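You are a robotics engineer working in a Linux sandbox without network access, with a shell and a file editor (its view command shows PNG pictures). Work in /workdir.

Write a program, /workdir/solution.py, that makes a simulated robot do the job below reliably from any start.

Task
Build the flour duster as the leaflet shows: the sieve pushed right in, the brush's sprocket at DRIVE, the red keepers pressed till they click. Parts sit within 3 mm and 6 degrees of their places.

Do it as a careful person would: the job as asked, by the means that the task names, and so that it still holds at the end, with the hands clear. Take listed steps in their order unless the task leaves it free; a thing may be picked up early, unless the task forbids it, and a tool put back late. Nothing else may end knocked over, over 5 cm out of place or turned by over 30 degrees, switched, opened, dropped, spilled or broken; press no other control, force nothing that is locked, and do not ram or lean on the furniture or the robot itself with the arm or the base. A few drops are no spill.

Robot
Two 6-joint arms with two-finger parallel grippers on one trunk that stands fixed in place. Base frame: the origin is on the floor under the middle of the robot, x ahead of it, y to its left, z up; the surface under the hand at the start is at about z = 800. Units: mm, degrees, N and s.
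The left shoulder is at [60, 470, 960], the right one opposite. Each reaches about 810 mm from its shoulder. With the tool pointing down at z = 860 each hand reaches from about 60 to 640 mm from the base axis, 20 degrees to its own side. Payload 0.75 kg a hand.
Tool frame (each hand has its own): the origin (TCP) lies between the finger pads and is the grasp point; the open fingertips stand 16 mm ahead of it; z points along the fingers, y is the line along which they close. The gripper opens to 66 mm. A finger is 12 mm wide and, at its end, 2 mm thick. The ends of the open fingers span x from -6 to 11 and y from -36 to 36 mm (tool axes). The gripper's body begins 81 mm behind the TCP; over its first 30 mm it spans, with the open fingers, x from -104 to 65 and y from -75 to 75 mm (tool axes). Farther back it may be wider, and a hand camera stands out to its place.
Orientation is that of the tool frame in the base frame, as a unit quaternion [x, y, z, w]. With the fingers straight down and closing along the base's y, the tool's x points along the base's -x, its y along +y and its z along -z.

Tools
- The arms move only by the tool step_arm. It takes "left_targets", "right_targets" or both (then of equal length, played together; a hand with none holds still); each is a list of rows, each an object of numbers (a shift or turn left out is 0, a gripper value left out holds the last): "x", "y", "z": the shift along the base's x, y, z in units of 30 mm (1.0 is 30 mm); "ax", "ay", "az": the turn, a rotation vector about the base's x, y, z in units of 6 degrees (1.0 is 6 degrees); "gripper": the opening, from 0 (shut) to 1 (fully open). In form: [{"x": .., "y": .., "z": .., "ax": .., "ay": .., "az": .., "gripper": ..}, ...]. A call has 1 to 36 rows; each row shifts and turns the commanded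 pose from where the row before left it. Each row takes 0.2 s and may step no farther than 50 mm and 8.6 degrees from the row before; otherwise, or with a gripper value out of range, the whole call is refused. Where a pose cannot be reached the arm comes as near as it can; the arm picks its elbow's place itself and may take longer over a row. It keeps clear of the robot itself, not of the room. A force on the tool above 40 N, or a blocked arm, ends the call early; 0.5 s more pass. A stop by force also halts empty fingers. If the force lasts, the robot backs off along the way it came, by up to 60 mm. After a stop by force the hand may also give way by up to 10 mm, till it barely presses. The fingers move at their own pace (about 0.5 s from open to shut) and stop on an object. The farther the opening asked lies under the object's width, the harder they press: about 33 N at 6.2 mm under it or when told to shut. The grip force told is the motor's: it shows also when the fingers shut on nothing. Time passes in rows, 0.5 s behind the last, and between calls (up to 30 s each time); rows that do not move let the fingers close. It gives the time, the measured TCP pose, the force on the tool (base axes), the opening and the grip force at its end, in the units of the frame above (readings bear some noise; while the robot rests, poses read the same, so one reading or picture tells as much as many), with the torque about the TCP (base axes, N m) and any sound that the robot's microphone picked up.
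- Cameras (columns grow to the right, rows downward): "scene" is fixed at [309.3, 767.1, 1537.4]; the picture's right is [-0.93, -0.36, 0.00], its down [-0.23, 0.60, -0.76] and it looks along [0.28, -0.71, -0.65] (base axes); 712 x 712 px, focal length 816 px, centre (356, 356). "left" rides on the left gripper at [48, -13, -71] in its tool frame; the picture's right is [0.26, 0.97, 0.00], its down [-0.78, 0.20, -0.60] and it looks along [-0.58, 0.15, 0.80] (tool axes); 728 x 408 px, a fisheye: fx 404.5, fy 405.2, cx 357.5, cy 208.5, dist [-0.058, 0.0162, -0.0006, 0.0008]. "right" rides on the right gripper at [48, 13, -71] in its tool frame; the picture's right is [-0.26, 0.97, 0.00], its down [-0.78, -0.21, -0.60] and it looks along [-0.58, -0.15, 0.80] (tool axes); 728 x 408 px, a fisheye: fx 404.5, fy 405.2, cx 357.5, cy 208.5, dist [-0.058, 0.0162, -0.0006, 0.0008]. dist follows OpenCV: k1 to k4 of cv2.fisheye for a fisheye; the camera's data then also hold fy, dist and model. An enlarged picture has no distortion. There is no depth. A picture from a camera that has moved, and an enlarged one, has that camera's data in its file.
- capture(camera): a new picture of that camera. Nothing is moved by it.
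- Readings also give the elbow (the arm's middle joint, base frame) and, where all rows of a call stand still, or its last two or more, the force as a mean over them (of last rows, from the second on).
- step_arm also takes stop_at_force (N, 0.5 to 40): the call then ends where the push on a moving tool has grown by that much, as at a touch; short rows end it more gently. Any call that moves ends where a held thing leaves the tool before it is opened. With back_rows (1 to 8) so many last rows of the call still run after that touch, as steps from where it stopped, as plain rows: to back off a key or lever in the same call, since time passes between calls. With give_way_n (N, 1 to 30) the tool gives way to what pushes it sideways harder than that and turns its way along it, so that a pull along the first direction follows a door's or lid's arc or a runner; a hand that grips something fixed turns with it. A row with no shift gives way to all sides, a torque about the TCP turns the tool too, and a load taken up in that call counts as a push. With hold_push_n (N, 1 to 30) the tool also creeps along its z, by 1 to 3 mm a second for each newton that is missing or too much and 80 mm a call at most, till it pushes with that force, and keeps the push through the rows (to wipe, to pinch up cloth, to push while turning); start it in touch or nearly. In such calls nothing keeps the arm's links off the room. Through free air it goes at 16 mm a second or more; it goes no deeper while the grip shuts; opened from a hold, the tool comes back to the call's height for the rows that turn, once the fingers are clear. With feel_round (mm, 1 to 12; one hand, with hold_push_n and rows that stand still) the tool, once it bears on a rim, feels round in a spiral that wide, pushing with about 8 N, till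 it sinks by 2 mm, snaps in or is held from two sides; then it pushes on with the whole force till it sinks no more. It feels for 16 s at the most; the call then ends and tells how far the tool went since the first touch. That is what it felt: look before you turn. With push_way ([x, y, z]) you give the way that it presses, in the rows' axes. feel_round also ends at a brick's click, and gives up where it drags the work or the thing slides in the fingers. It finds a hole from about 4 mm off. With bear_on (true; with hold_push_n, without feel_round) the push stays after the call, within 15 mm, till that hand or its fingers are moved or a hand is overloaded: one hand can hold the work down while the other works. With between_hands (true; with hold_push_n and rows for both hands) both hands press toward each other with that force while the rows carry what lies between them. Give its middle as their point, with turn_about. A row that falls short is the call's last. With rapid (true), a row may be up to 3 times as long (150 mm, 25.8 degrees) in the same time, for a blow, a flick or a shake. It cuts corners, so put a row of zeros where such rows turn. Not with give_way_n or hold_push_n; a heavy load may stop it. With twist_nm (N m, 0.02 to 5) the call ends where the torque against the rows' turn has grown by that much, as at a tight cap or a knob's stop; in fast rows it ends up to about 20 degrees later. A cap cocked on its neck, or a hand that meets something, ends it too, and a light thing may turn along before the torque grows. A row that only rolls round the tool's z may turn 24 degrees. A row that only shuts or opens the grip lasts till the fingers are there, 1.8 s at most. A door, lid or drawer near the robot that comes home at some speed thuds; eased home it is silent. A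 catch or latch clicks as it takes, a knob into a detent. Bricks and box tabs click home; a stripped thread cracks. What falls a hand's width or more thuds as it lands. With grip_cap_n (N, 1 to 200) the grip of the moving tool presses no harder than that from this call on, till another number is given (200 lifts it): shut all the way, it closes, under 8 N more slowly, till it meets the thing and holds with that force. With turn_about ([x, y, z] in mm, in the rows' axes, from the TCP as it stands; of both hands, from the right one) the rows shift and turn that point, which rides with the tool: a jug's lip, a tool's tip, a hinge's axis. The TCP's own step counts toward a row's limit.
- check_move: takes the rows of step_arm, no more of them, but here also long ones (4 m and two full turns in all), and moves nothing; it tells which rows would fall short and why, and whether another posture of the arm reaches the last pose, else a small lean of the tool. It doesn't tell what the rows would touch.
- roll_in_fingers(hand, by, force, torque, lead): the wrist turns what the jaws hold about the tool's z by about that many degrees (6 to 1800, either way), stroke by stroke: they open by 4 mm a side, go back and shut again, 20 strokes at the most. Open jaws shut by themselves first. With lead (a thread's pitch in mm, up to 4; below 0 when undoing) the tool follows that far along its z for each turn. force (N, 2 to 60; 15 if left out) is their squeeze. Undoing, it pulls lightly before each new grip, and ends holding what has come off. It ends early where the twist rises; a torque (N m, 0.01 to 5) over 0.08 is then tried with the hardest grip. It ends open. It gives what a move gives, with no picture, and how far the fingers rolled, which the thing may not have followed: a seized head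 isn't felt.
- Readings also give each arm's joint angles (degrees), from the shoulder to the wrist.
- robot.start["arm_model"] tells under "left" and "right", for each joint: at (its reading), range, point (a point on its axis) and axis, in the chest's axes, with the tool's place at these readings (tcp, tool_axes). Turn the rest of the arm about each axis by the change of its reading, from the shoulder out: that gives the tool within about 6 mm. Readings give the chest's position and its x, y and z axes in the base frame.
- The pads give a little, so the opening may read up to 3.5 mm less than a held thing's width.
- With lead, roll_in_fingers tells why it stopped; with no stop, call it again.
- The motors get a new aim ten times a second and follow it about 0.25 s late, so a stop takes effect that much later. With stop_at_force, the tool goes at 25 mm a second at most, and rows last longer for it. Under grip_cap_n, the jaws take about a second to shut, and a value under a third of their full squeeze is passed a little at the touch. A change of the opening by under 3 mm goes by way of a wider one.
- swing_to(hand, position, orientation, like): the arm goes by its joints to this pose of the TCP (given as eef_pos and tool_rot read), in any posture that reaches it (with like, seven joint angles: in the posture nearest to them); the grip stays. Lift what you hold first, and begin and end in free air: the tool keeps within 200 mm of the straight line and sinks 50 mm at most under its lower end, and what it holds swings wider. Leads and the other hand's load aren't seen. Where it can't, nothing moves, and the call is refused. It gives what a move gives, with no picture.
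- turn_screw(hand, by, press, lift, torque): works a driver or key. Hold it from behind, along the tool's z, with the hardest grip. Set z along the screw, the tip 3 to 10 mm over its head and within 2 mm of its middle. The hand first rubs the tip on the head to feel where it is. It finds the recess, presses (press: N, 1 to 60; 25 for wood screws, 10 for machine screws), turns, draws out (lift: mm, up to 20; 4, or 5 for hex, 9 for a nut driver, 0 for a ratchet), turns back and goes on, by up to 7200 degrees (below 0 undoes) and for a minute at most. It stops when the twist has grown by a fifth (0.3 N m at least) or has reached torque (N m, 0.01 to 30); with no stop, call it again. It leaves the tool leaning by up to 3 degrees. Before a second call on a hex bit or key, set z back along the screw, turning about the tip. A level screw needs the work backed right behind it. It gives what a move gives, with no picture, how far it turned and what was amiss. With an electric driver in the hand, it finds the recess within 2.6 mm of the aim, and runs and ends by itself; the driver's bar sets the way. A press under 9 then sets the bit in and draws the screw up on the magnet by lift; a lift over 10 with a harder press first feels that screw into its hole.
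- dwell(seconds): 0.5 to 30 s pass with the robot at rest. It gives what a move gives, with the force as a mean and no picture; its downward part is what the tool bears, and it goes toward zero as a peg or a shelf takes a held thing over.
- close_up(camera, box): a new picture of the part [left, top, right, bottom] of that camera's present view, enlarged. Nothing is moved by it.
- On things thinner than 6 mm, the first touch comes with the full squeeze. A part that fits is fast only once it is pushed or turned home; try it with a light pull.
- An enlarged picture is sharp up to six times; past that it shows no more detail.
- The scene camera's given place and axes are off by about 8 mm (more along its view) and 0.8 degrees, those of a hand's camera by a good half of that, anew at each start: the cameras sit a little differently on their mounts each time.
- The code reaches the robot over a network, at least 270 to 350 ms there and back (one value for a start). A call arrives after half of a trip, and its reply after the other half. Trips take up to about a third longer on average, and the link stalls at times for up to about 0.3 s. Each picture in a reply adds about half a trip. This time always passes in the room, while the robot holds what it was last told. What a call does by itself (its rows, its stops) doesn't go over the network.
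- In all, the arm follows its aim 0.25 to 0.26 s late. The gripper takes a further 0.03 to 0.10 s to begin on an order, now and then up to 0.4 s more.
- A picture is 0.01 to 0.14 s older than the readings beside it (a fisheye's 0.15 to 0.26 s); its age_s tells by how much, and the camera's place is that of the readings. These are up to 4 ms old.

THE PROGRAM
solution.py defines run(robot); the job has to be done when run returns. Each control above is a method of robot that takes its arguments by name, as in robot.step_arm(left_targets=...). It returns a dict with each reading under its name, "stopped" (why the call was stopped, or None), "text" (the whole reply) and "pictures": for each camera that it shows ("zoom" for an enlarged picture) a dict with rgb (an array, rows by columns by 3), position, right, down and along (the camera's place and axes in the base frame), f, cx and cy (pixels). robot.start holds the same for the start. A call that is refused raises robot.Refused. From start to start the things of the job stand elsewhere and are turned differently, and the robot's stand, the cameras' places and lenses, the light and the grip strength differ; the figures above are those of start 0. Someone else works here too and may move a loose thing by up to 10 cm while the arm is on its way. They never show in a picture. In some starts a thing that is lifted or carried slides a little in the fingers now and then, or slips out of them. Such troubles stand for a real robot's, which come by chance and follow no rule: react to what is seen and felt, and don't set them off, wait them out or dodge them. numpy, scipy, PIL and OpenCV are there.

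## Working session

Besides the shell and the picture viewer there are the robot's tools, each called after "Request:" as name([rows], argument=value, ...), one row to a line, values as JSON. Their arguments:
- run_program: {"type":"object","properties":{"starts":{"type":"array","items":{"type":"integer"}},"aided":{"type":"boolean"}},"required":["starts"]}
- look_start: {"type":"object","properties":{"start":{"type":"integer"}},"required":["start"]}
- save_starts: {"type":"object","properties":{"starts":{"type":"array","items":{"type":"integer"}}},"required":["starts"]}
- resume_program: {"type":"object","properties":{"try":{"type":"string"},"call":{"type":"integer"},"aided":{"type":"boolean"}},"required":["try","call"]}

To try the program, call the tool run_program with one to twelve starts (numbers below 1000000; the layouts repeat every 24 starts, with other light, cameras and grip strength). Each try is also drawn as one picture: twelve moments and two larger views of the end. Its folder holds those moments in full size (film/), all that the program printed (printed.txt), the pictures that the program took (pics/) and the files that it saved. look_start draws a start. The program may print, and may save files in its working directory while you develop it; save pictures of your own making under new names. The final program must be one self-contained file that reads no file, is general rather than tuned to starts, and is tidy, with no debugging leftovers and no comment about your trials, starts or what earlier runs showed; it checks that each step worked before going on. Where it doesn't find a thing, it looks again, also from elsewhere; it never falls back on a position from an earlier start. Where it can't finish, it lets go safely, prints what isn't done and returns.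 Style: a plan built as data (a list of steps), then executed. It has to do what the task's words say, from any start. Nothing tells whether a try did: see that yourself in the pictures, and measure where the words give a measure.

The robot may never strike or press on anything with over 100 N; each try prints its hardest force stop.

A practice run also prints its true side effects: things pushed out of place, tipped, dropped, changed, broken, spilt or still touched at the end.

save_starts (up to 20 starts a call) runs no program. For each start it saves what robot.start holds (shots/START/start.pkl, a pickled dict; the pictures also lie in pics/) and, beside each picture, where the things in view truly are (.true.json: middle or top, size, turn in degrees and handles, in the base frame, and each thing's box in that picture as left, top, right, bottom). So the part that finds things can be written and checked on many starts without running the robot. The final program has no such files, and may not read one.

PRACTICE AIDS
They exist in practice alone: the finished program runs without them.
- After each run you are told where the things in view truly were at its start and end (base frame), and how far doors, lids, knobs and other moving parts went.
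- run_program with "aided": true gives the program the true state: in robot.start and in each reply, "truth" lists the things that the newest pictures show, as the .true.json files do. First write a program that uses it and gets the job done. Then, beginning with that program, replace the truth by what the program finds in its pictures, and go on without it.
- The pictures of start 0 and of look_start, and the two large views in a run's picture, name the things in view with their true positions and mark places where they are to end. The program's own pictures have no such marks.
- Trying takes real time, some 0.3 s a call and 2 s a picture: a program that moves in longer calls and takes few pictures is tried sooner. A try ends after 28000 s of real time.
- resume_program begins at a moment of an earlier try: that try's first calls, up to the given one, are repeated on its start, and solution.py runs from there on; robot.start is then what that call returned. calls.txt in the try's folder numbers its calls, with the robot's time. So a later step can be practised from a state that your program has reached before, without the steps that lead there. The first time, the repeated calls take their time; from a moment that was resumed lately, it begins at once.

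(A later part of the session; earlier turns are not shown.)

```bash
cd /workdir; cat src/g_main.py; cat dev/hooks.py; cat dev/stub.sh
```

```text
from f_skills import *
# ---------------------------------------------------------------- the plan

SIEVE_IN = Fitting(SIEVE, shift(0, -23.7, 29.5), -Y, (0, -92, 10), (0, -75, 6), [(0, -71, -1.5), (0, -42, -1.5)],
                   (0, 3, -0.5), 1.3, 10, 1)
BEARINGS_IN = [Fitting(BEARING, shift(x, 0, 42.3), Z, (-x / 4, 0, 100), Z * 50, [Z * 32], Z * -4, 0.45, 6, 0)
               for x in (-94, 94)]
BRUSH_IN = Fitting(BRUSH, shift(0, 0, 56.3), Z, Z * 62, Z * 50, [Z * 36], Z * 32, 0.6, 4, 2)
KEEPERS_IN = [Fitting(KEEPER, shift(x, 0, 60.5), Z, (-x / 4, 0, 82), Z * 32, [Z * 14], Z * -5, 0.45, 6, 0)
              for x in (-94, 94)]
LID_ON = Fitting(LID, shift(0, 0, 80), Z, Z * 30, Z * 15, [Z * 1], Z * -1, 0.6, 12, 2)
FITTINGS = [SIEVE_IN, *BEARINGS_IN, BRUSH_IN, *KEEPERS_IN, LID_ON]

PLAN = [
    ('align the left camera', lambda job: job.align_camera(job.left)),
    ('align the right camera', lambda job: job.align_camera(job.right)),
    ('measure the arms', lambda job: job.measure_arms()),
    ('find the parts', lambda job: job.find_parts()),
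    ('bring the trough within reach', lambda job: job.bring_trough()),
    ('push the sieve in', lambda job: job.fit(SIEVE_IN)),
    ('seat the bearing opposite DRIVE', lambda job: job.fit(BEARINGS_IN[0])),
    ('seat the bearing at DRIVE', lambda job: job.fit(BEARINGS_IN[1])),
    ('lay the brush in', lambda job: job.fit(BRUSH_IN)),
    ('click in the keeper opposite DRIVE', lambda job: job.fit(KEEPERS_IN[0])),
    ('click in the keeper at DRIVE', lambda job: job.fit(KEEPERS_IN[1])),
    ('check that the sieve is still right in', lambda job: job.fit(SIEVE_IN)),
    ('put the lid on', lambda job: job.secure(KEEPERS_IN, LID_ON)),
    ('take the hands away', lambda job: job.stand_clear()),
]


def carry_out(job, name, step, tries=6):
    for _ in range(tries):
        try:
            step(job)
            return True
        except Setback as setback:
            print('%s: %s' % (name, setback))
            job.recover()
    return False


def run(robot):
    job = Builder(robot, FITTINGS)
    for done, (name, step) in enumerate(PLAN):
        if not carry_out(job, name, step):
            job.give_up()
            print('Not done: ' + ', '.join(name for name, _ in PLAN[done:]))
            return
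    print('The flour duster is built.')
"""dev harness: logging, checkpoints, resume. solution.py = `from hooks import run` + settings"""
import os
os.environ['OMP_NUM_THREADS']=os.environ['OPENBLAS_NUM_THREADS']='1'
import sys,pickle,time,traceback,shutil,io,glob,builtins
if not os.path.exists('src'): shutil.copytree('/workdir/src','src',ignore=shutil.ignore_patterns('__pycache__'))
sys.path.insert(0,os.path.abspath('src'))
import g_main,f_skills,e_world,d_arm,c_vision,b_models
from g_main import *
cv2.setNumThreads(1)
np.set_printoptions(precision=1,suppress=True,linewidth=200)
LOG=open('trace.txt','w',buffering=1);S=type('S',(),{})();S.n=0;S.t=0;S.truth=[];S.pic=0;S.last=None
def say(*a): print('[%d %.0fs]'%(S.n,S.t),*a,file=LOG)
NAMES={id(v):k for k,v in vars(b_models).items() if isinstance(v,(Part,Solid))}
NAMES.update({id(v.solid):k+'.solid' for k,v in vars(b_models).items() if isinstance(v,Part)})
class Robot:
    def __init__(s,r): s.r=r;s.start=r.start;s.Refused=r.Refused;s.f=open('moves.pkl','wb')
    def __getattr__(s,name):
        def call(**k):
            r=getattr(s.r,name)(**k);S.n+=1;S.t=r.get('time_s',S.t)
            if 'pictures' in r and r.get('truth') is not None and r['pictures']: S.truth=r['truth']
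            if r.get('stopped'): say('STOPPED',r['stopped'])
            if r.get('heard'): say('SOUND',r['heard'])
            for q in r:
                if 'reach' in q: say('OUT OF REACH',r[q])
            pickle.dump((S.n,name,k,{a:b for a,b in r.items() if a!='pictures'}),s.f);s.f.flush()
            return r
        return call
def vec(T): return np.r_[T[:3,3],rotvec(T)]
def where(T): return '(%.1f %.1f %.1f y%.1f t%.1f)'%(*(T[:3,3]-(0,0,800)),heading(T[:,0]),angle_between(T[:3,2],Z))
TN={'trough':'trough','sieve':'drawer','bearing':'shaft bearing','keeper':'keeper','brush':'roller','lid':'duster lid'}
OFF={'trough':(0,0,44),'brush':(5,0,0),'sieve':(0,0,7),'lid':(0,0,16)}
def err(name,part,T):
    c=apply(T,OFF.get(name,part.solid.middle));ts=[t for t in S.truth if t['name'].endswith(TN[name])]
    if not ts: return ''
    t=min(ts,key=lambda t:norm(t['centre']-c));per=360/len(part.twins)
    return 'err %s y%.0f tilt %s'%(c-t['centre'],(heading(T[:,0])-t['yaw']+per/2)%per-per/2,t.get('tilt'))
def shot(picture,items,tag):
    S.pic+=1;os.makedirs('fits',exist_ok=True);im=picture.rgb[:,:,::-1].copy()
    for solid,T in items:
        for a in outline(solid,picture,T,500)[1]: cv2.circle(im,tuple(np.round((a-.5)*8).astype(int)),7,(255,255,0),-1,cv2.LINE_AA,3)
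    name='fits/%03d_%s'%(S.n,tag);cv2.imwrite(name+'.jpg',im,[1,88])
    pickle.dump(dict(rgb=cv2.imencode('.png',picture.rgb)[1],camera=picture.camera,focal=picture.focal,centre=picture.centre,fisheye=picture.fisheye,covered=cv2.imencode('.png',picture.covered)[1],
        hiders=[(NAMES.get(id(s)) or 'FINGERS[%d]'%FINGERS.index(s),T) for s,T in picture.hiders],items=[(NAMES[id(s)],T) for s,T in items]),open(name+'.pkl','wb'))
def wrap_(cls,name,after=None,before=None):
    if not hasattr(cls,name): return
    f=getattr(cls,name)
    def g(*a,**k):
        if before: before(*a,**k)
        t=time.process_time();r=f(*a,**k)
        if after: S.dt=time.process_time()-t;after(r,*a,**k)
        return r
    setattr(cls,name,g)
def keep(r,*a,**k): S.last=r
wrap_(World,'picture',keep)
def seen(tag):
    def f(r,job,thing,cam,*a,**k):
        say(tag,thing.name,cam.name,'%.2f'%r[0],where(r[1]),err(thing.name,thing.part,r[1]),'%.1fs'%S.dt);shot(S.last,[(thing.part.solid,r[1])],tag+'_'+thing.name)
    return f
wrap_(World,'spot',seen('spot'));wrap_(Builder,'refine',seen('refine'))
wrap_(World,'calibrate',lambda r,job,s:say('calib %.2f'%r,job.left.offsets,job.right.offsets,where(job.trough.pose),'%.1fs'%S.dt))
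wrap_(World,'align_camera',lambda r,job,arm:say('fix',arm.name,vec(arm.fix)))
def hb(job,arm,*a,**k): S.hold=arm.hold
def ha(r,job,arm,*a,**k):
    say('hold',arm.load.name,r,'%.2f'%S.best,'w%.1f'%arm.width,'moved',np.r_[apply(arm.hold@inverse(S.hold),PAD)-PAD,rotvec(arm.hold@inverse(S.hold))],err(arm.load.name,arm.load.part,arm.load.pose));shot(S.last,[arm.load.solid],'hold_'+arm.load.name)
wrap_(Builder,'measure_hold',ha,hb)
def cf(r,*a,**k): S.best=r[1]
wrap_(f_skills,'close_fit',cf)
wrap_(Builder,'inspect',None)
_bo=f_skills.best_of
def bo(x):
    S.best=0;x=list(x);r=_bo(x);S.best=max(S.best,r[1]);return r
def bo(x):
    old=getattr(S,'best',0);r=_bo(x);S.best=r[1] if sys._getframe(1).f_code.co_name!='measure_hold' else max(old,r[1]);return r
f_skills.best_of=bo
def lb(job,*a,**k): S.tr=job.trough.pose
def la(r,job,cam,thing,*a,**k):
    at=pose(job.trough.pose[:3,:3],thing.middle)
    say('trough by',cam.name,'%.2f'%S.best,'moved',vec(inverse(at)@job.trough.pose@inverse(S.tr)@at),where(job.trough.pose),err('trough',TROUGH,job.trough.pose))
    h=r.hiders;r.hiders=h[:-1]+[thing.solid];shot(r,[job.trough.solid],'lineup');r.hiders=h
wrap_(Builder,'view_of_trough',la,lb)
def ia(r,job,thing,f,cam):
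    say('INSPECT',thing.name,cam.name,'%.2f'%S.best,vec(inverse(job.trough.pose@thing.seat)@thing.pose),err(thing.name,thing.part,thing.pose));shot(S.last,[thing.solid],'inspect')
wrap_(Builder,'inspect',ia)
wrap_(Builder,'misfit',lambda r,job,t,f,T:say('  MISFIT',np.array(r),vec(inverse(t.seat)@T)))
wrap_(Builder,'enter',None,lambda job,arm,*a:say('  fused',err(arm.load.name,arm.load.part,arm.tcp@arm.hold),'trough',err('trough',TROUGH,job.trough.pose)))
wrap_(Builder,'sighting',lambda r,*a:say('  ray',r.ray.round(2).tolist()))
def sb(arm,*a,**k): S.n0=S.n
wrap_(Arm,'reach',lambda r,arm,T,*a,**k:S.n>S.n0 and say('  reach',S.n-S.n0,arm.miss(T)@T[:3,:3],a),sb)
wrap_(Arm,'home_in',lambda r,arm,T,*a,**k:say('  home_in',S.n-S.n0,arm.miss(T),rotvec(T@inverse(arm.tcp))),sb)
wrap_(Arm,'feel_in',lambda r,arm,*a,**k:say('  FEEL',[l for l in arm.reply['text'].split('\n') if not l.startswith(('left','right','chest','time'))]))
def fa(r,arm,path,*a,**k):
    if k.get('pressing'): say('  push lag',path[-1][:3,3]-arm.tcp[:3,3],'F',arm.reply[arm.name+'_contact_force'],'w',arm.width)
wrap_(Arm,'follow',fa)
def tk(job,thing,arm,g): say('take',thing.name,arm.name,'w%.0f'%g.width,'pad',apply(g.pose,PAD),'tilt %.0f'%angle_between((thing.pose@g.pose)[:3,2],-Z),'q',arm.backward(thing.pose@g.pose).round())
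wrap_(Builder,'take',lambda r,job,thing,arm,g:say('  took w',arm.width),tk)
wrap_(Builder,'set_down',None,lambda job,arm,T:say('set_down',arm.load.name,where(T),'q',arm.backward(T@inverse(arm.hold)).round()))
wrap_(Builder,'move_aside',lambda r,*a:say('move_aside %.1fs'%S.dt))
wrap_(Builder,'stroke',lambda r,job,path:say('stroke',len(r.goal),'of',len(path),'to',where(r.goal[-1]),'goal',where(path[-1])))
wrap_(Builder,'line_up',None,lambda job,arm,f,tw:say('insert',arm.load.name,'q',arm.backward(job.trough.pose@f.seat@tw@inverse(arm.hold)).round()))
class Pk(pickle.Pickler):
    def persistent_id(s,o):
        if isinstance(o,Robot): return 'robot'
        if o is FITTINGS: return 'FITTINGS'
        if isinstance(o,Fitting): return 'FITTINGS[%d]'%[id(f) for f in FITTINGS].index(id(o))
        if isinstance(o,Picture): return ('lens',o.camera,dict(rgb=np.zeros((*o.size[::-1],3),np.uint8)[:0].tolist(),size=o.size,f=o.focal[0],fy=o.focal[1],cx=o.centre[0],cy=o.centre[1],dist=o.fisheye,model='fisheye' if o.fisheye is not None else None))
        return NAMES.get(id(o)) if isinstance(o,(Part,Solid)) else None
class Un(pickle.Unpickler):
    def persistent_load(s,k):
        if k=='robot': return S.robot
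        if k[0]=='lens': return Picture({**k[2],'rgb':np.zeros((*k[2]['size'][::-1],3),np.uint8)},k[1])
        return eval(k)
def checkpoint(job,i): Pk(open('ck_%d.pkl'%i,'wb')).dump((job,S.n));say('== step',i,PLAN[i][0] if i<len(PLAN) else 'end')
def printed(*a):
    say('PRINT',*a)
    if not S.quiet: builtins.print(*a)
g_main.print=f_skills.print=e_world.print=printed
def main(robot,resume=None,upto=99,extra=None,quiet=False,begin=None,tries=4):
    S.robot=robot=Robot(robot);i0=0;S.quiet=quiet
    try:
        if resume:
            d,i0=resume;job,S.n=Un(open('/workdir/runs/%s/ck_%d.pkl'%(d,i0),'rb')).load()
        else: job=Builder(robot,FITTINGS)
        if begin: begin(job)
        for i,(name,step) in list(enumerate(PLAN))[i0:upto]:
            checkpoint(job,i)
            if not carry_out(job,name,step,tries):
                printed('Not done:',name)
                if hasattr(job,'give_up'): job.give_up()
                break
        else: checkpoint(job,i+1) if upto>i0 else 0
        if extra: extra(job)
    except Exception:
        say(traceback.format_exc());print(traceback.format_exc()[-500:])
    say('cpu %.0f'%time.process_time())
#!/bin/bash
# usage: stub.sh 'args to hooks.main'
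cat > /workdir/solution.py <<EOT
import sys
sys.path.insert(0,'/workdir/dev')
import hooks
def run(robot): hooks.main(robot,$1)
EOT
```

```bash
cd /workdir; cat src/d_arm.py; sed -n 250,260p src/f_skills.py
```

```text
from c_vision import *
# ---------------------------------------------------------------- cameras and arms

UPPER, FORE, WRIST = np.array([59.55, 0, 300]), 300.0, 199.7
LOWEST, HIGHEST = np.array([-150, -95, 33, -110, 14, -168]), np.array([150, 66, 160, 110, 121, 168])
PLAY = np.array([0.14, 0.7, 0.36, 0.13, 0.17, 0.13])
SIDESTEP = np.array([0.5, 0, 0, -0.6, 0, 0.6])
HAND_CORNERS = np.vstack([FINGERS[0].corners + (0, 8, 0), FINGERS[1].corners - (0, 8, 0), PALM.corners])


class Setback(Exception):
    """Something went otherwise than planned."""


class Link:
    """The robot's controls. It notes the sounds of keepers that click in or pop out."""

    def __init__(self, robot):
        self.robot, self.start, self.heard = robot, robot.start, []

    def call(self, control, **arguments):
        try:
            reply = getattr(self.robot, control)(**arguments)
        except self.robot.Refused as refusal:
            raise Setback('%s was refused: %s' % (control, refusal)) from None
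        self.heard += re.findall('snap|click|pop', str(reply.get('heard', '')))
        return reply


def aimed(azimuth, tilt, roll=0.0):
    """The rotation of a tool that points down, tilted towards an azimuth."""
    return rot(Z * azimuth) @ rot(Y * (180 - tilt)) @ rot(Z * roll)


def camera_pose(data):
    axes = np.array([data['right'], data['down'], data['along']]).T
    return pose(Rotation.from_matrix(axes).as_matrix(), data['position'])


class Camera:
    """A camera on its carrier. fix is how far it sits from where it is said to be."""

    def __init__(self, link, name):
        self.link, self.name, self.fix = link, name, np.eye(4)
        data = link.start['pictures'][name]
        self.lens = Picture(data, inverse(self.reading) @ camera_pose(data))

    @property
    def eye(self):
        return apply(self.carrier @ self.fix, self.lens.camera[:3, 3])

    def develop(self, data):
        return Picture(data, self.carrier @ self.fix @ inverse(self.reading) @ camera_pose(data))

    def whole(self):
        return self.develop(self.link.call('capture', camera=self.name)['pictures'][self.name])

    def zoom(self, points):
        """A picture that shows these points as large as it can."""
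        size = self.lens.size
        pixels = np.clip(self.lens.project(apply(inverse(self.carrier @ self.fix), points)), 0, size)
        half = np.minimum(max(np.ptp(pixels, axis=0).max() / 2, 60), size / 2)
        if half[0] > 260:
            return self.whole()
        middle = np.clip((pixels.min(0) + pixels.max(0)) / 2, half, size - half)
        frame = [int(v) for v in (*(middle - half), *(middle + half))]
        return self.develop(self.link.call('close_up', camera=self.name, box=frame)['pictures']['zoom'])


class SceneCamera(Camera):
    def __init__(self, link):
        self.carrier = self.reading = camera_pose(link.start['pictures']['scene'])
        self.joints = None
        super().__init__(link, 'scene')


class Arm(Camera):
    """An arm with its hand and camera. offsets is how far its joints stand from their readings,
    play how far their aims lead them against friction, and push how much farther to press."""

    def __init__(self, link, name, sign):
        self.name, self.sign = name, sign
        self.shoulder = np.array(link.start['chest position']) + (60, 470 * sign, 0)
        self.offsets, self.play, self.push = np.zeros((3, 6))
        self.home = pose(aimed(0, 0), (170, 200 * sign, 1050))
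        self.load, self.hold, self.gripped, self.setbacks = None, None, 0.0, 0
        self.read(link.start)
        super().__init__(link, name)

    def read(self, reply):
        self.reading = pose(Rotation.from_quat(reply[self.name + '_tool_rot']).as_matrix(), reply[self.name + '_eef_pos'])
        self.joints = self.backward(self.reading)
        self.width = reply[self.name + '_width']
        self.reply = reply

    @property
    def tcp(self):
        return self.forward(self.joints + self.offsets)

    carrier = tcp

    @property
    def emptied(self):
        return self.width < min(1.5, self.gripped / 2)

    def solids(self, T=None, opening=None):
        """The hand and what it holds, with the tool at T."""
        T = self.tcp if T is None else T
        load = [(self.load.part.solid, T @ self.hold)] if self.load else []
        return hand_at(T, self.width if opening is None else opening) + load

    def forward(self, q):
        upper = rot(Z * q[0]) @ rot(Y * q[1])
        fore = upper @ rot(Y * q[2])
        R = fore @ rot(Z * q[3]) @ rot(Y * q[4]) @ rot(Z * q[5])
        return pose(R, self.shoulder + upper @ UPPER + fore[:, 2] * FORE + R[:, 2] * WRIST)

    def backward(self, T):
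        """The joint angles for poses; one that is out of reach is drawn in till the elbow is a little bent."""
        x, y, z = T[..., :3, 0], T[..., :3, 1], T[..., :3, 2]
        wrist = T[..., :3, 3] - z * WRIST - self.shoulder
        upper, crook, height = norm(UPPER), np.arctan2(UPPER[0], UPPER[2]), wrist[..., 2]
        farthest = upper ** 2 + FORE ** 2 + 2 * upper * FORE * np.cos(np.radians(15))
        out = np.minimum(np.hypot(wrist[..., 0], wrist[..., 1]), np.sqrt(np.maximum(farthest - height ** 2, 1)))
        bend = np.arccos(np.clip((out ** 2 + height ** 2 - upper ** 2 - FORE ** 2) / (2 * upper * FORE), -1, 1))
        swing = np.arctan2(wrist[..., 1], wrist[..., 0])
        pitch = np.arctan2(out, height) - np.arctan2(FORE * np.sin(bend), upper + FORE * np.cos(bend)) + bend
        c, s, cp, sp = np.cos(swing), np.sin(swing), np.cos(pitch), np.sin(pitch)

        def in_forearm(v):
            ahead = v[..., 0] * c + v[..., 1] * s
            return ahead * cp - v[..., 2] * sp, v[..., 1] * c - v[..., 0] * s, ahead * sp + v[..., 2] * cp

        zx, zy, zz = in_forearm(z)
        return np.degrees(np.stack([swing, pitch - bend - crook, bend + crook, np.arctan2(zy, zx), np.arccos(np.clip(zz, -1, 1)),
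                                    np.arctan2(in_forearm(y)[2], -in_forearm(x)[2])], -1))

    def strain(self, T):
        """How awkward tool poses are; infinite beyond a joint's range or with the hand in the table."""
        q = self.backward(T) - self.offsets
        tilt = np.degrees(np.arccos(np.clip(-T[..., 2, 2], -1, 1)))
        cost = ((np.maximum(75 - q[..., 2], 0) / 22) ** 2 + (np.maximum(q[..., 2] - 135, 0) / 15) ** 2 + (q[..., 3] / 60) ** 2
                + (np.maximum(np.abs(q[..., 4] - 68) - 38, 0) / 10) ** 2 + (q[..., 5] / 130) ** 2 + (tilt / 45) ** 2)
        above = (T[..., 2, :3] @ HAND_CORNERS.T).min(-1) + T[..., 2, 3] > TABLE + 0.5
        return np.where(((q > LOWEST) & (q < HIGHEST)).all(-1) & above, cost, np.inf)

    def send(self, rows, **options):
        for start in range(0, len(rows), 36):
            self.read(self.link.call('step_arm', **{self.name + '_targets': rows[start:start + 36]}, **options))
            if self.reply['stopped']:
                self.play, self.push = np.zeros((2, 6))
                raise Setback('the %s arm was stopped: %s' % (self.name, self.reply['stopped']))

    def follow(self, path, opening=None, pressing=False, repeating=False, play=0.0):
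        """Goes through tool poses, a row each, with the aim led ahead of each moving joint by its play.
        While it is pressing, what each move falls short by is added to the push; while it is repeating
        a move, the next one makes up for it."""
        course = np.vstack([self.joints, self.backward(np.array(path)) - self.offsets])
        aim, rows = self.forward(self.joints + self.play + self.push), []
        self.push = self.push * pressing
        for before, target in zip(course, course[1:]):
            play = np.clip(play + 8 * (target - before), -PLAY, PLAY)
            last, aim = aim, self.forward(target + play + self.push)
            step = np.r_[(aim[:3, 3] - last[:3, 3]) / 30, rotvec(aim @ inverse(last)) / 6]
            count = int(max(norm(step[:3]) / 1.6, norm(step[3:]) / 1.4)) + 1
            rows += [dict(zip(('x', 'y', 'z', 'ax', 'ay', 'az'), map(float, step / count))) for _ in range(count)]
        if opening is not None and abs(opening - self.width) > 3:
            rows[0]['gripper'] = opening / WIDE
        self.send(rows + [{'x': 0.0}])
        lead = play + course[-1] - self.joints
        self.play = np.clip(lead, -PLAY, PLAY)
        if pressing:
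            self.push += lead - self.play
        else:
            driven = (course[-1] - course[-3:][0]) * np.sign(play) > 0.4
            self.play += (0.85 if repeating else 0.7 * driven) * (play - self.play)

    def go(self, *poses, pace=12.0, **options):
        """Goes straight from pose to pose, pace millimetres a row."""
        self.follow(straight([self.tcp, *poses], pace), **options)

    def miss(self, T):
        """What the fingertips have yet to go to reach T."""
        return apply(T, TIP) - apply(self.tcp, TIP)

    def reach(self, T, near, tries=3):
        """Corrects till the fingertips are near T; along the fingers twice as much will do."""
        for _ in range(tries):
            if norm(self.miss(T) @ T[:3, :3] * (1, 1, 0.5)) > near or gap(self.tcp, T)[1] > 1.5:
                self.go(T)

    def home_in(self, T, way, slack):
        """Comes in to T again and again from one side, so that friction acts alike and each miss is taken out."""
        side = self.forward(self.backward(shift(*-9 * way) @ T) + SIDESTEP)
        for near in slack * np.array([1, 1.1, 1.3, 1.6, 2, 2.7]):
            self.follow(straight([self.tcp, side], 12) + [side, blend(side, T, 0.5), T], repeating=True)
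            if norm(np.cross(self.miss(T), way)) < near and abs(self.miss(T) @ way) < 4:
                return

    def feel_in(self, way):
        """Feels round with what is held till it sinks in."""
        self.relax()
        with contextlib.suppress(Setback):
            self.send([{'x': 0.0}] * 2, hold_push_n=8, feel_round=4, push_way=list(map(float, way)))
        self.play = np.zeros(6)

    def relax(self, keep=False):
        """Takes back what the aim leads by, or all of it but the play."""
        self.follow([self.tcp], play=self.play * keep)

    def jaws(self, opening):
        self.send([{'gripper': min(opening / WIDE, 1.0)}])


def straight(poses, pace):
    path = []
    for A, B in zip(poses, poses[1:]):
        distance, angle = gap(A, B)
        count = int(max(distance, 5 * angle) / pace) + 1
        path += [blend(A, B, (k + 1) / count) for k in range(count)]
    return path
        for _ in range(16):
            path = self.haul_path(goals)
            self.work, goals = path[-1], [(*path[-1][:2, 3], WORK[2])]
            arrived = gap(self.trough.pose, self.work)[0] < 12 and gap(self.trough.pose, self.work)[1] < 5
            outline = Solid([box(-120, 120, -60, 60, 0, 88)], step=10)
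            self.reserved = [(outline, T) for T in path[::-2]] + [(Solid([box(-90, 90, -165, 0, 0, 88)], step=10), self.work)]
            in_way = [thing for thing in self.loose(self.trough)
                      if thing.seat is None and clearance([thing.solid], self.reserved, 12) < 12]
            held = [arm.load for arm in self.arms if arm.load]
            if held or in_way:
                thing = (held or sorted(in_way, key=lambda thing: thing.pose[0, 3]))[0]
```

```bash
cd /workdir; cat src/e_world.py
```

```text
from d_arm import *
# ---------------------------------------------------------------- what is where, and how the hands get there

SURE = 1.3


class Thing:
    """A part on the table. seat is its pose in the trough once it is fitted."""

    def __init__(self, name, part):
        self.name, self.part, self.pose, self.seat, self.latched = name, part, None, None, False

    @property
    def middle(self):
        return apply(self.pose, self.part.solid.middle)

    @property
    def solid(self):
        return self.part.solid, self.pose


def around(place, radius):
    return place + radius * np.vstack([np.eye(3), -np.eye(3), unit(box(-1, 1, -1, 1, -1, 1))])


class World:
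    def __init__(self, robot):
        self.link = Link(robot)
        self.scene = SceneCamera(self.link)
        self.arms = self.left, self.right = Arm(self.link, 'left', 1), Arm(self.link, 'right', -1)
        self.trough = Thing('trough', TROUGH)
        self.things = [self.trough] + [Thing(name, part) for name, part in (
            ('lid', LID), ('sieve', SIEVE), ('brush', BRUSH), ('keeper', KEEPER), ('keeper', KEEPER),
            ('bearing', BEARING), ('bearing', BEARING))]
        self.boards, self.fence, self.fingertips, self.front = [], [], {}, None

    # ---- room to move

    def other(self, arm):
        return self.right if arm is self.left else self.left

    def loose(self, *but):
        """The things that are known and in no hand."""
        return [thing for thing in self.things if thing.pose is not None and thing not in but
                and all(arm.load is not thing for arm in self.arms)]

    def obstacles(self, *but):
        return [thing.solid for thing in self.loose(*but)] + [(BOARD, T) for T in self.boards]

    def put(self, thing, T):
        """Notes where a thing is; what is fitted goes with the trough."""
        thing.pose = T
        if thing is self.trough:
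            self.front = -T[:3, 1]
            for fitted in self.things:
                if fitted.seat is not None:
                    fitted.pose = T @ fitted.seat

    def route(self, arm, goal, opening):
        """The lowest way to a pose that keeps clear of everything: up, across by the joints, and down."""
        start, end = arm.joints + arm.offsets, arm.backward(goal)
        rows = int(max(gap(arm.tcp, goal)[0] / 33, gap(arm.tcp, goal)[1] / 7, np.abs(end - start).max() / 8)) + 1
        sweep = [arm.forward(q) for q in np.linspace(start, end, 2 * rows + 1)]
        corners = corners_of(arm.solids(np.eye(4), opening))
        obstacles = [thing.solid for thing in self.loose()] + [(BOARD_WITH_RESTS, T) for T in self.boards]
        for height in (18, 45, 62, 85, 110, 135, 170)[gap(arm.tcp, goal)[0] > 60:]:
            path = [arm.forward(arm.backward(shift(z=max(TABLE + height - apply(T, corners)[:, 2].min(), 0)) @ T))
                    for T in sweep]
            if all(clearance(arm.solids(T, opening), obstacles, 12) >= 12 for T in path):
                break
        rise = straight([arm.tcp, path[0]], 25) + [path[0]] if gap(arm.tcp, path[0])[0] > 3 else []
        fall = [path[-1]] + straight([path[-1], goal], 20) if gap(path[-1], goal)[0] > 3 else []
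        return rise + path[2::2] + fall

    def travel(self, arm, goal, opening=None, beside_other=False):
        if not beside_other:
            self.park(self.other(arm))
        arm.follow(self.route(arm, goal, max(opening or 0, arm.width)), opening)

    def park(self, arm):
        if gap(arm.tcp, arm.home)[0] > 40 and not arm.load:
            self.travel(arm, arm.home, beside_other=True)

    def viewpoints(self, thing, arms, place=None, distance=None, turn_by=50):
        """Tool poses from which a hand's camera sees the thing, the easiest first, as (arm, pose)."""
        place = thing.middle if place is None else place
        distance = distance or 150 + 1.05 * thing.part.solid.radius
        ranked = []
        for arm in arms:
            lens = arm.fix @ arm.lens.camera
            target = lens[:3, 3] + distance * unit(lens[:3, 2] - 0.22 * lens[:3, 1])
            rotations = [aimed(heading(place - arm.shoulder) + azimuth, tilt, roll) for azimuth, tilt, roll in itertools.product(
                np.arange(-turn_by, turn_by + 1, 25), (-10, 5, 20, 35), (-45, 0, 45))]
            poses = np.array([pose(R, place - R @ target) for R in rotations])
            costs = arm.strain(poses) + np.linalg.norm(poses[:, :3, 3] - arm.tcp[:3, 3], axis=1) / 300
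            costs += np.abs(poses[:, 2, :3] @ unit(target - lens[:3, 3]) + 0.77) * 6
            ranked += [(cost, arm, T) for cost, T in zip(costs, poses) if cost < np.inf and T[0, 3] > 200]
        hiders = [other.solid for other in self.loose(thing) if thing.seat is None or other is not self.trough]
        for _, arm, T in sorted(ranked, key=first):
            eye = apply(T, arm.lens.camera[:3, 3])
            busy = self.other(arm).solids() if self.other(arm).load else []
            hidden = any(solid.hides(apply(inverse(S), [place]), apply(inverse(S), eye), 6)[0]
                         for solid, S in (busy[2:3] if thing is self.trough else hiders))
            nearby = self.obstacles() + self.fence + busy
            if not hidden and corners_of(arm.solids(T))[:, 2].min() > TABLE + 35 and clearance(arm.solids(T, WIDE), nearby, 25) >= 25:
                yield arm, T

    # ---- seeing

    def picture(self, camera, points, *of):
        """A picture of some things, in which the hands and the other things count as hiding them."""
        picture = camera.zoom(points)
        picture.hiders = [thing.solid for thing in self.loose(*of)
                          if angle_between(thing.middle - camera.eye, points.mean(0) - camera.eye) < 50]
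        for arm in self.arms:
            if arm is camera or gap(arm.tcp, arm.home)[0] > 40:
                picture.hiders += [entry for entry in arm.solids()[:3 if arm.load in of else 4] if entry[0] is not PALM]
            if arm is camera and arm.load not in of:
                for solid, T in arm.solids()[:2]:
                    picture.cover(solid.pieces[:1], T)
        return picture

    def spot(self, thing, camera, place, span):
        """Looks for a thing within span of a place. Gives the rating and the pose."""
        picture = self.picture(camera, around(place, thing.part.solid.radius * 0.9 + span), thing)
        score, T = recognise(thing.part, picture, place, span)
        return score, thing.part.tidy(T)

    def grounded(self, part, T, eye):
        """A pose seen from afar, slid along the view till the part rests on the table or on a board."""
        ray = T[:3, 3] - eye
        on_board = any(np.abs(apply(inverse(board), T[:3, 3])[:2]).max() < 131 for board in self.boards)
        return pose(None, ray * (TABLE + 8 * on_board - apply(T, part.solid.corners)[:, 2].min()) / ray[2]) @ T

    def overviews(self):
        """The scene camera, then the hand cameras from above the table."""
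        for arm in self.arms:
            self.park(arm)
        yield self.scene
        for y, x, tilt in ((200, 330, 0), (-200, 330, 0), (-380, 400, 5), (400, 400, 5), (60, 300, -20), (380, 270, -25),
                           (-300, 270, -25), (130, 480, 10), (-130, 480, 10)):
            arm = self.left if y > 0 else self.right
            if not arm.load:
                self.travel(arm, pose(aimed(0, tilt), (x, y, 1050)))
                yield arm

    def leads(self, thing, picture):
        """Places in a picture where the thing may be, the likeliest first."""
        part = thing.part
        if part is TROUGH:
            places = [np.array([x, y, TABLE + 46.0]) for x in (420, 540, 660) for y in (-120, 0, 120)]
            found = [search(part, picture, place, 70, part.rotations[:30])[0] for place in places
                     if picture.shows(picture.project(place))]
        else:
            taken = [picture.project(other.middle) for other in self.loose() if other.part is part]
            found = [search(part, picture, place, 50 if part.solid.radius > 50 else 10, part.rotations[::2])[0]
                     for place in blobs(part, picture)[:12]
                     if all(norm(picture.project(place) - at) > 18 * picture.scale(place) for at in taken)]
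        return [apply(T, part.solid.middle) for _, T in sorted(found, key=first, reverse=True)[:3]]

    def survey(self, things):
        """Finds those of these things whose place is not known."""
        cameras = self.overviews()
        while missing := [thing for thing in things if thing.pose is None]:
            camera = next(cameras, None)
            if camera is None:
                raise Setback('the %s is nowhere to be seen' % missing[0].name)
            picture = camera.whole()
            for thing in missing:
                for place in self.leads(thing, picture):
                    score, T = self.spot(thing, camera, place, 0.25 * thing.part.solid.radius + 8)
                    T = self.stood(T, camera.eye) if thing is self.trough else self.grounded(thing.part, T, camera.eye)
                    if score > SURE and all(norm(T[:3, 3] - other.pose[:3, 3]) > 20
                                            for other in self.loose() if other.part is thing.part):
                        self.put(thing, T)
                        break

    def examine(self, thing):
        """Takes a close look at a thing with a hand's camera; if it is gone, it is sought anew."""
        for _ in range(3):
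            self.survey([thing])
            tried = []
            for arm, T in self.viewpoints(thing, [arm for arm in self.arms if not arm.load]):
                if all(gap(T, earlier)[1] > 35 for earlier in tried):
                    tried.append(T)
                    self.travel(arm, T, WIDE)
                    score, found = self.spot(thing, arm, thing.middle, 30)
                    if score > SURE:
                        return self.put(thing, self.stood(found, arm.eye) if thing is self.trough else found)
                    if len(tried) == 2 or score < 0.9:
                        break
            thing.pose = None
        raise Setback('the %s cannot be made out' % thing.name)

    def stood(self, T, eye):
        """The trough's pose level on the table, its front on the side where it is known to be."""
        ray = apply(T, TROUGH.solid.middle) - eye
        middle = eye + ray * (TABLE + TROUGH.solid.middle[2] - eye[2]) / ray[2]
        T = flat(middle[0], middle[1], TABLE, heading(T[:, 0]))
        return T @ HALF_TURN if self.front is not None and T[:3, 1] @ self.front > 0 else T

    # ---- calibration

    def align_camera(self, arm):
        """Measures where a hand's camera sits, from its open fingers seen against the wall."""
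        for tilt in (62, 75, 50):
            self.travel(arm, pose(aimed(0, tilt), (380, 200 * arm.sign, 1080)), WIDE, beside_other=True)
            picture = arm.zoom(apply(arm.tcp, FINGER_EDGES.points))
            T, score = free_fit(FINGER_EDGES, picture, arm.tcp, (3, 3, 0.3, 0.3))
            if score > 0.5:
                arm.fix = inverse(T) @ arm.tcp @ arm.fix
                self.fingertips[arm.name] = apply(inverse(arm.fix), PAD)
                return
        raise Setback('the %s fingers cannot be made out' % arm.name)

    def measure_arms(self):
        """Looks at the trough from many sides to learn how far joints and cameras are off."""
        self.survey([self.trough])
        sightings, votes = [], 0

        def note(camera, span):
            score, T = self.spot(self.trough, camera, self.trough.middle, span)
            if score < 1.15:
                return 0
            same = gap(T, self.trough.pose)[1] < 90
            sightings.append((camera, camera.joints, inverse(camera.carrier @ camera.fix) @ (T if same else T @ HALF_TURN)))
            self.calibrate(sightings)
            return 1 if same else -1

        votes += note(self.scene, 30)
        for arm in self.arms:
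            views = [T for _, T in self.viewpoints(self.trough, [arm], turn_by=75) if arm.strain(T) < 5]
            joints, taken, good = arm.backward(np.array(views)) * (2, 1, 1, 1, 1, 0.5), [0], 0
            while good < 4 and len(taken) < 9:
                self.travel(arm, views[taken[-1]])
                vote = note(arm, 40 if good else 70)
                votes, good = votes + vote, good + abs(vote)
                taken.append(np.linalg.norm(joints[:, None] - joints[taken], axis=2).min(1).argmax())
            if good < 4:
                self.trough.pose = None
                raise Setback('the trough is not where it was')
        if self.calibrate(sightings) > 2.5:
            self.trough.pose = None
            raise Setback('the views of the trough disagree')
        if votes < 0:
            self.put(self.trough, self.trough.pose @ HALF_TURN)

    def calibrate(self, sightings):
        """Chooses the joint offsets, the cameras' fixes and the trough's pose that explain the
        sightings best. Gives the misfit that is left, in standard errors."""
        cameras, start = [*self.arms, self.scene], self.trough.pose
        doubts = np.r_[np.tile([1.5, 0.4, 0.4, 3, 1.5, 2.5], 2), np.tile([5, 5, 5, 0.25, 0.25, 0.25], 2),
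                       10, 10, 18, 0.8, 0.8, 0.8, 200, 200, 30]

        def misfits(values):
            values = values * doubts
            self.left.offsets, self.right.offsets = values[:6], values[6:12]
            for camera, fix in zip(cameras, values[12:30].reshape(3, 6)):
                camera.fix = nudge(np.eye(4), fix)
            self.put(self.trough, start @ flat(*values[30:32], 0, values[32]))
            rows = []
            for camera, joints, seen in sightings:
                carrier = camera.carrier if joints is None else camera.forward(joints + camera.offsets)
                expected = inverse(carrier @ camera.fix) @ self.trough.pose
                ray = apply(seen, TROUGH.solid.middle) - camera.lens.camera[:3, 3]
                miss = apply(expected, TROUGH.solid.middle) - apply(seen, TROUGH.solid.middle)
                depth = miss @ unit(ray)
                rows.append(np.r_[(miss - depth * unit(ray)) / (0.001 * norm(ray)), depth / (0.004 * norm(ray)),
                                  rotvec(inverse(seen) @ expected) / 0.25])
            rows += [(apply(arm.fix, self.fingertips[arm.name]) - PAD) / 0.15 for arm in self.arms]
            return np.concatenate(rows)

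        def all_misfits(values):
            return np.r_[misfits(values), values]

        values = least_squares(all_misfits, np.zeros(33), max_nfev=6).x
        values = least_squares(all_misfits, values, loss='soft_l1', f_scale=1.5, max_nfev=10).x
        return float(np.sqrt(np.mean(misfits(values) ** 2)))

    def find_parts(self):
        """Finds the boards and all parts, and fences the hands in to the area that they take up."""
        for camera in self.overviews():
            seen = boards_in(camera.whole())
            self.boards += [T for T in seen if all(gap(T, known)[0] > 150 for known in self.boards)]
            if len(self.boards) > 1:
                break
        self.survey(self.things)
        far = corners_of(self.obstacles()).max(0)
        self.fence = [(Solid([box(620, 1000, 0, 200, 0, 300)], step=40), shift(0, far[1] + 45, TABLE))]
```

```bash
cd /workdir; cat src/b_models.py; cat src/a_geometry.py
```

```text
from a_geometry import *
# ---------------------------------------------------------------- the hand and the parts

Grip = collections.namedtuple('Grip', 'pose width opening cost')
PAD, TIP = np.array([2.2, 0, 11]), np.array([2.2, 0, 16])
WIDE = 66.0

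WEDGE = np.vstack([box(-2.83, 7.2, 0, 1.53, 16, 16), box(-20.1, 16.06, 4.99, 22.94, -30, -30)])[::2]
KNUCKLE = np.vstack([WEDGE[4:], box(-31, 25, 6, 26, -76, -53)])
FINGERS = [Solid([WEDGE * (1, side, 1), KNUCKLE * (1, side, 1)], step=3) for side in (1, -1)]
PALM = Solid([box(-104, 65, -75, 75, -200, -81), box(-35, 35, -75, 75, -81, -76), box(32, 60, -32, 32, -81, -68)], step=12)
FINGER_EDGES = Solid(mirrored([WEDGE + (0, WIDE / 2, 0)], Y), step=1).only(lambda points: points[:, 2] > -24)
BOARD = Solid([box(-131, 131, -131, 131, 0, 8)], step=8)
BOARD_WITH_RESTS = Solid([box(-131, 131, -131, 131, 0, 36)], step=8)


def hand_at(T, opening):
    return [(FINGERS[0], T @ shift(y=opening / 2)), (FINGERS[1], T @ shift(y=-opening / 2)), (PALM, T)]


def grips(places, closing, width, tilts, cost=0.0, down=-Z, spare=16):
    """Tool poses in a part's frame: the pads at a place, tilted about the line along which they close."""
    found = []
    for place, y, tilt in itertools.product(places, (closing, -closing), tilts):
        z = rot(closing * tilt) @ down
        R = np.array([np.cross(y, z), y, z]).T
        found.append(Grip(pose(R, place - R @ PAD), width, min(width + spare, WIDE), cost))
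    return found


def turns(rests, step, upto=360):
    return [rot(Z * yaw) @ R for R in rests for yaw in np.arange(0, upto, step)]


class Part:
    """A kind of part: its shape and look, how it can lie and how it can be gripped."""

    def __init__(self, pieces, colours, area, rotations, grips, step=2.0, twins=(), lookalikes=(), rests=(), round_=False):
        self.solid = Solid(pieces, colours, step)
        self.colour = next((c for c in self.solid.colours if c), None)
        self.coloured = {colour: [p for p, c in zip(pieces, self.solid.colours) if c == colour]
                         for colour in self.solid.colours if colour}
        self.area, self.rotations, self.grips, self.round = area, rotations, grips, round_
        self.twins = [np.eye(4), *twins]
        self.lookalikes = [pose(R, self.solid.middle - R @ self.solid.middle) for R in lookalikes]
        self.rests = [np.eye(3), *rests]

    def tidy(self, T):
        """The same pose without the roll that a round part does not show."""
        if not self.round:
            return T
        side = unit(np.cross(Z, T[:3, 0]))
        return pose(np.array([T[:3, 0], side, np.cross(T[:3, 0], side)]).T, T[:3, 3])


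def slider(top):
    """The flanges and core that bearings and keepers share, chamfered at the foot."""
    flange = prism(1, -16, 16, [(7.6, 0), (5.7, 0), (4.4, 1.3), (4.4, top), (7.6, top)])
    core = prism(0, -4.4, 4.4, [(side * y, z) for side in (1, -1) for y, z in ((10.3, 0), (11.6, 1.3), (11.6, top))])
    return mirrored([flange], X) + [core]


UPRIGHT, HALF_TURN = np.eye(3), turn(Z, 180)
LYING = [rot(Y * 90), rot(X * 90)]
ANY_WAY = (turns([UPRIGHT, rot(X * 180)] + [rot(axis * 20) for axis in (X, -X, Y, -Y)], 15, 180) + turns(LYING, 15))
ALL_ROUND = np.arange(-180, 180, 7.5)
ASLANT = [tilt for tilt in ALL_ROUND if 29 < abs(tilt) % 180 < 151]
FROM_ABOVE = np.arange(-52.5, 53, 7.5)

TROUGH = Part(
    mirrored([box(90, 98, 12, 31, 42.3, 88)], X, Y)
    + mirrored([box(88, 120, -60, 60, 5, 10), box(90, 98, -31, 31, 10, 42.3), box(85, 90, -28, 28, 27.4, 29.8),
                box(85, 90, -28, 28, 33.2, 34.8), prism(2, 24.7, 36.2, [(90, -31), (98, -31), (98, -52), (94, -52)])], X)
    + [box(-90, 90, 28, 31, 22.7, 88), box(-90, 90, -31, -28, 37, 88),
       prism(0, -90, 90, [(-28, 27), (-28, 29.8), (-37, 29.8), (-52.5, 26.3), (-52, 23.5)])],
    None, 0, turns([UPRIGHT], 6),
    grips([(x, 0, 79) for x in (-40, 0, 40)], Y, 62, FROM_ABOVE)
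    + grips([(x, y, 79) for x in (-35, 0, 35) for y in (-29.5, 29.5)], Y, 3, FROM_ABOVE, 2, spare=20)
    + grips([(x, y, 79) for x in (-66, 66) for y in (-29.5, 29.5)], Y, 3, FROM_ABOVE, 3, spare=20)
    + grips([(x, y, 79) for x in (-94, 94) for y in (-20, 20)], X, 8, FROM_ABOVE, 4),
    lookalikes=[rot(Z * 180)])

SIEVE = Part(
    [prism(2, 0.5, 3.2, [(side * x, y) for side in (1, -1) for x, y in ((89, -7.3), (89, 47.5), (86, 51.3))]),
     box(-85.8, 85.8, -10.3, -7.3, 0.5, 11.9), box(-15.8, 15.8, -51.2, -10.3, 1.1, 12.6)],
    [None, None, 'blue'], 1600, turns([UPRIGHT], 7.5),
    grips([(0, y, 9) for y in (-38, -28)], X, 32, FROM_ABOVE)
    + grips([(x, -8.8, 12) for x in (-72, -45, 45, 72)], Y, 3, FROM_ABOVE, 8, spare=14))

BEARING = Part(
    slider(10) + mirrored([box(4.4, 7.6, 6.46, 16, 10, 18.2)], X, Y)
    + mirrored([prism(0, -4.4, 4.4, [(4.33, 10), (11.6, 10), (11.6, 18.2), (6.33, 18.2), (4.33, 15.5)])], Y),
    'white', 550, ANY_WAY,
    grips([(0, 0, 7.5)], X, 15.2, ALL_ROUND) + grips([(0, 0, 9.3)], X, 15.2, ALL_ROUND, 1)
    + grips([(0, 0, 9.3)], Y, 32, ASLANT, 2),
    1.0, [HALF_TURN], [rot(X * 180), rot(Y * 180)], LYING)

KEEPER = Part(
    slider(27), 'red', 900, ANY_WAY,
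    grips([(0, 0, 22.5)], X, 15.2, FROM_ABOVE) + grips([(0, 0, 13.5)], X, 15.2, ALL_ROUND, 1)
    + grips([(0, 0, 13.5)], Y, 32, ASLANT, 2),
    1.0, [HALF_TURN], [rot(X * 180), rot(X * 90), rot(X * -90)], LYING)

BRUSH = Part(
    [rod(-70, 70, 20.6), rod(-84.1, 84.1, 7), rod(-106.8, 116.2, 4), rod(107.5, 111, 17)],
    ['tan', None, None, 'gold'], 5700, turns([UPRIGHT], 7.5),
    [grip for roll in (0, -20, 20, -40, 40)
     for grip in grips([(0, 0, 0)], rot(X * roll) @ Y, 41.2, FROM_ABOVE, abs(roll) / 10, rot(X * roll) @ -Z, 20)],
    lookalikes=[rot(Z * 180)], round_=True)

LID = Part(
    [box(-99, 99, -32, 32, 8, 11), bevelled(1.5, -27, 27, -6.8, 6.8, 10, 32),
     np.vstack([box(-85.6, 85.6, -27.4, 27.4, 2.4, 8), box(-83.2, 83.2, -25, 25, 0, 0)[::2]])],
    'blue', 10000, turns([UPRIGHT], 7.5, 180),
    grips([(0, 0, 22)], Y, 13.6, FROM_ABOVE, spare=20) + grips([(x, 0, 22) for x in (-16, 16)], Y, 13.6, FROM_ABOVE, 2)
    + grips([(0, 0, 22)], X, 54, FROM_ABOVE, 2),
    twins=[HALF_TURN])
import collections
import contextlib
import itertools
import re

import cv2
import numpy as np
from scipy.optimize import least_squares
from scipy.spatial import ConvexHull
from scipy.spatial.transform import Rotation

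# ---------------------------------------------------------------- geometry

X, Y, Z = np.eye(3)
TABLE = 800.0


def rot(vector):
    return cv2.Rodrigues(np.radians(np.asarray(vector, float)))[0]


def rotvec(matrix):
    return Rotation.from_matrix(matrix[:3, :3]).as_rotvec(degrees=True)


def pose(rotation=None, place=(0, 0, 0)):
    T = np.eye(4)
    if rotation is not None:
        T[:3, :3] = rotation
    T[:3, 3] = place
    return T


def shift(x=0.0, y=0.0, z=0.0):
    return pose(None, (x, y, z))


def turn(axis, angle):
    return pose(rot(axis * angle))


def flat(x, y, z, yaw):
    return pose(rot(Z * yaw), (x, y, z))


def levelled(T):
    return flat(T[0, 3], T[1, 3], TABLE, heading(T[:, 0]))


def inverse(T):
    return pose(T[:3, :3].T, -T[:3, :3].T @ T[:3, 3])


def apply(T, points):
    return np.asarray(points, float) @ T[:3, :3].T + T[:3, 3]


def nudge(T, step):
    """T moved by a shift and a rotation vector given in its own axes."""
    return T @ pose(rot(step[3:]), step[:3])


def gap(A, B):
    """Distance (mm) and angle (degrees) between two poses."""
    return norm(A[:3, 3] - B[:3, 3]), norm(rotvec(A[:3, :3].T @ B[:3, :3]))


def blend(A, B, t):
    return pose(A[:3, :3] @ rot(t * rotvec(A[:3, :3].T @ B[:3, :3])), (1 - t) * A[:3, 3] + t * B[:3, 3])


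def norm(vector):
    return float(np.linalg.norm(vector))


def unit(vectors):
    vectors = np.asarray(vectors, float)
    return vectors / (np.linalg.norm(vectors, axis=-1, keepdims=True) + 1e-12)


def angle_between(a, b):
    return float(np.degrees(np.arccos(np.clip(unit(a) @ unit(b), -1, 1))))


def heading(vector):
    return float(np.degrees(np.arctan2(vector[1], vector[0])))


def first(entry):
    return entry[0]


def wrap(angle):
    return (angle + 180) % 360 - 180


# ---------------------------------------------------------------- solids


def box(x0, x1, y0, y1, z0, z1):
    return np.array(list(itertools.product((x0, x1), (y0, y1), (z0, z1))), float)


def bevelled(bevel, *limits):
    corners = box(*limits)
    inward = np.sign(corners.mean(0) - corners) * bevel
    return np.vstack([corners + inward * (1 - axis) for axis in np.eye(3)])


def prism(axis, start, end, outline):
    """A convex outline in the other two axes, drawn out along one axis."""
    return np.array([np.insert(np.array(p, float), axis, at) for at in (start, end) for p in outline])


def rod(x0, x1, radius, sides=20):
    angles = np.arange(sides) * 2 * np.pi / sides
    return prism(0, x0, x1, radius * np.stack([np.cos(angles), np.sin(angles)], 1))


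def mirrored(pieces, *axes):
    for axis in axes:
        pieces = pieces + [p * (1 - 2 * axis) for p in pieces]
    return pieces


class Solid:
    """A union of convex pieces, with points sampled along its edges."""

    def __init__(self, pieces, colours=None, step=2.0):
        self.pieces = pieces
        self.colours = colours if isinstance(colours, list) else [colours] * len(pieces)
        self.corners = np.vstack(pieces)
        self.low, self.high = self.corners.min(0), self.corners.max(0)
        self.middle = (self.low + self.high) / 2
        self.radius = np.linalg.norm(self.corners - self.middle, axis=1).max()
        faces, samples, first = [], [], 0
        for index, piece in enumerate(pieces):
            planes = ConvexHull(piece).equations
            planes = planes[np.unique(planes.round(4) + 0.0, axis=0, return_index=True)[1]]
            faces.append(planes)
            on = np.abs(piece @ planes[:, :3].T + planes[:, 3]) < 1e-4
            for i, j in itertools.combinations(range(len(piece)), 2):
                shared = np.flatnonzero(on[i] & on[j])
                if len(shared) > 1:
                    count = norm(piece[i] - piece[j]) / step
                    count = int(min(count, 8 + count / 2) + (0.618 * (i + j)) % 1)
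                    samples += [(first + i, first + j, index, (k + 0.5) / count, *planes[shared[:2], :3].ravel())
                                for k in range(count)]
            first += len(piece)
        most = max(map(len, faces))
        self.planes = np.array([np.vstack([f] + [f[:1]] * (most - len(f))) for f in faces])
        samples = np.array(samples)
        a, b = self.corners[samples[:, 0].astype(int)], self.corners[samples[:, 1].astype(int)]
        points, along = a + (b - a) * samples[:, 3:4], unit(b - a)
        side = unit(np.cross(along, (0.31, 0.53, 0.79)))
        filled = np.mean([self.depth(points + 0.1 * (side * np.cos(w) + np.cross(along, side) * np.sin(w))) > -1e-6
                          for w in np.arange(36) * np.pi / 18], 0)
        self.sharp = (samples[:, 4:7] * samples[:, 7:10]).sum(1) < 0.9
        self.samples, self.points, self.along = samples, points, along
        self.only(lambda _: np.where(self.sharp, np.abs(filled - 0.5) > 0.04, True) & (filled < 0.9))
        self.skin = np.vstack([self.corners, self.points[::max(1, int(2.5 / step))]])

    def only(self, test):
        """Keeps the edge points that pass the test."""
        keep = test(self.points)
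        self.samples, self.points, self.along, self.sharp = (
            values[keep] for values in (self.samples, self.points, self.along, self.sharp))
        self.normals = self.samples[:, 4:].reshape(-1, 2, 3)
        self.owner = self.samples[:, 2].astype(int)
        return self

    def depth(self, points):
        """How deep points lie in the solid; below zero outside."""
        return -(np.tensordot(points, self.planes[..., :3], (1, 2)) + self.planes[..., 3]).max(2).min(1)

    def hides(self, points, eye, grown=-0.05):
        start = np.tensordot(points, self.planes[..., :3], (1, 2)) + self.planes[..., 3] - grown
        rate = self.planes[..., :3] @ eye + self.planes[..., 3] - grown - start
        at = -start / np.where(np.abs(rate) < 1e-9, 1e-9, rate)
        enter, leave = np.where(rate < 0, at, 0).max(2), np.where(rate >= 0, at, 1).min(2)
        return (np.maximum(enter, 0) < np.minimum(leave, 1)).any(1)

    def edges_seen(self, eye, most, among=True):
        """The numbers of so many edge points, at the most, that are seen from a place."""
        facing = np.einsum('nfj,nj->nf', self.normals, eye - self.points) > 0
        seen = thinned(np.flatnonzero(np.where(self.sharp, facing.any(1), facing[:, 0] != facing[:, 1]) & among), most)
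        return seen[~self.hides(self.points[seen], eye)]


def thinned(values, most):
    return values[np.linspace(0, len(values) - 1, min(most, len(values))).astype(int)]


def clearance(these, those, enough=20.0):
    """The least gap between two lists of (solid, pose), as far as it is under enough."""
    least = enough
    for one, other in itertools.product(these, those):
        if norm(apply(one[1], one[0].middle) - apply(other[1], other[0].middle)) < one[0].radius + other[0].radius + least:
            for (solid, T), (skin, S) in ((one, other), (other, one)):
                points = apply(inverse(T) @ S, skin.skin)
                points = points[((points > solid.low - least) & (points < solid.high + least)).all(1)]
                if len(points):
                    least = min(least, -solid.depth(points).max())
                if least < -2:
                    return least
    return least


def corners_of(solids):
    return np.vstack([apply(T, solid.corners) for solid, T in solids])
```

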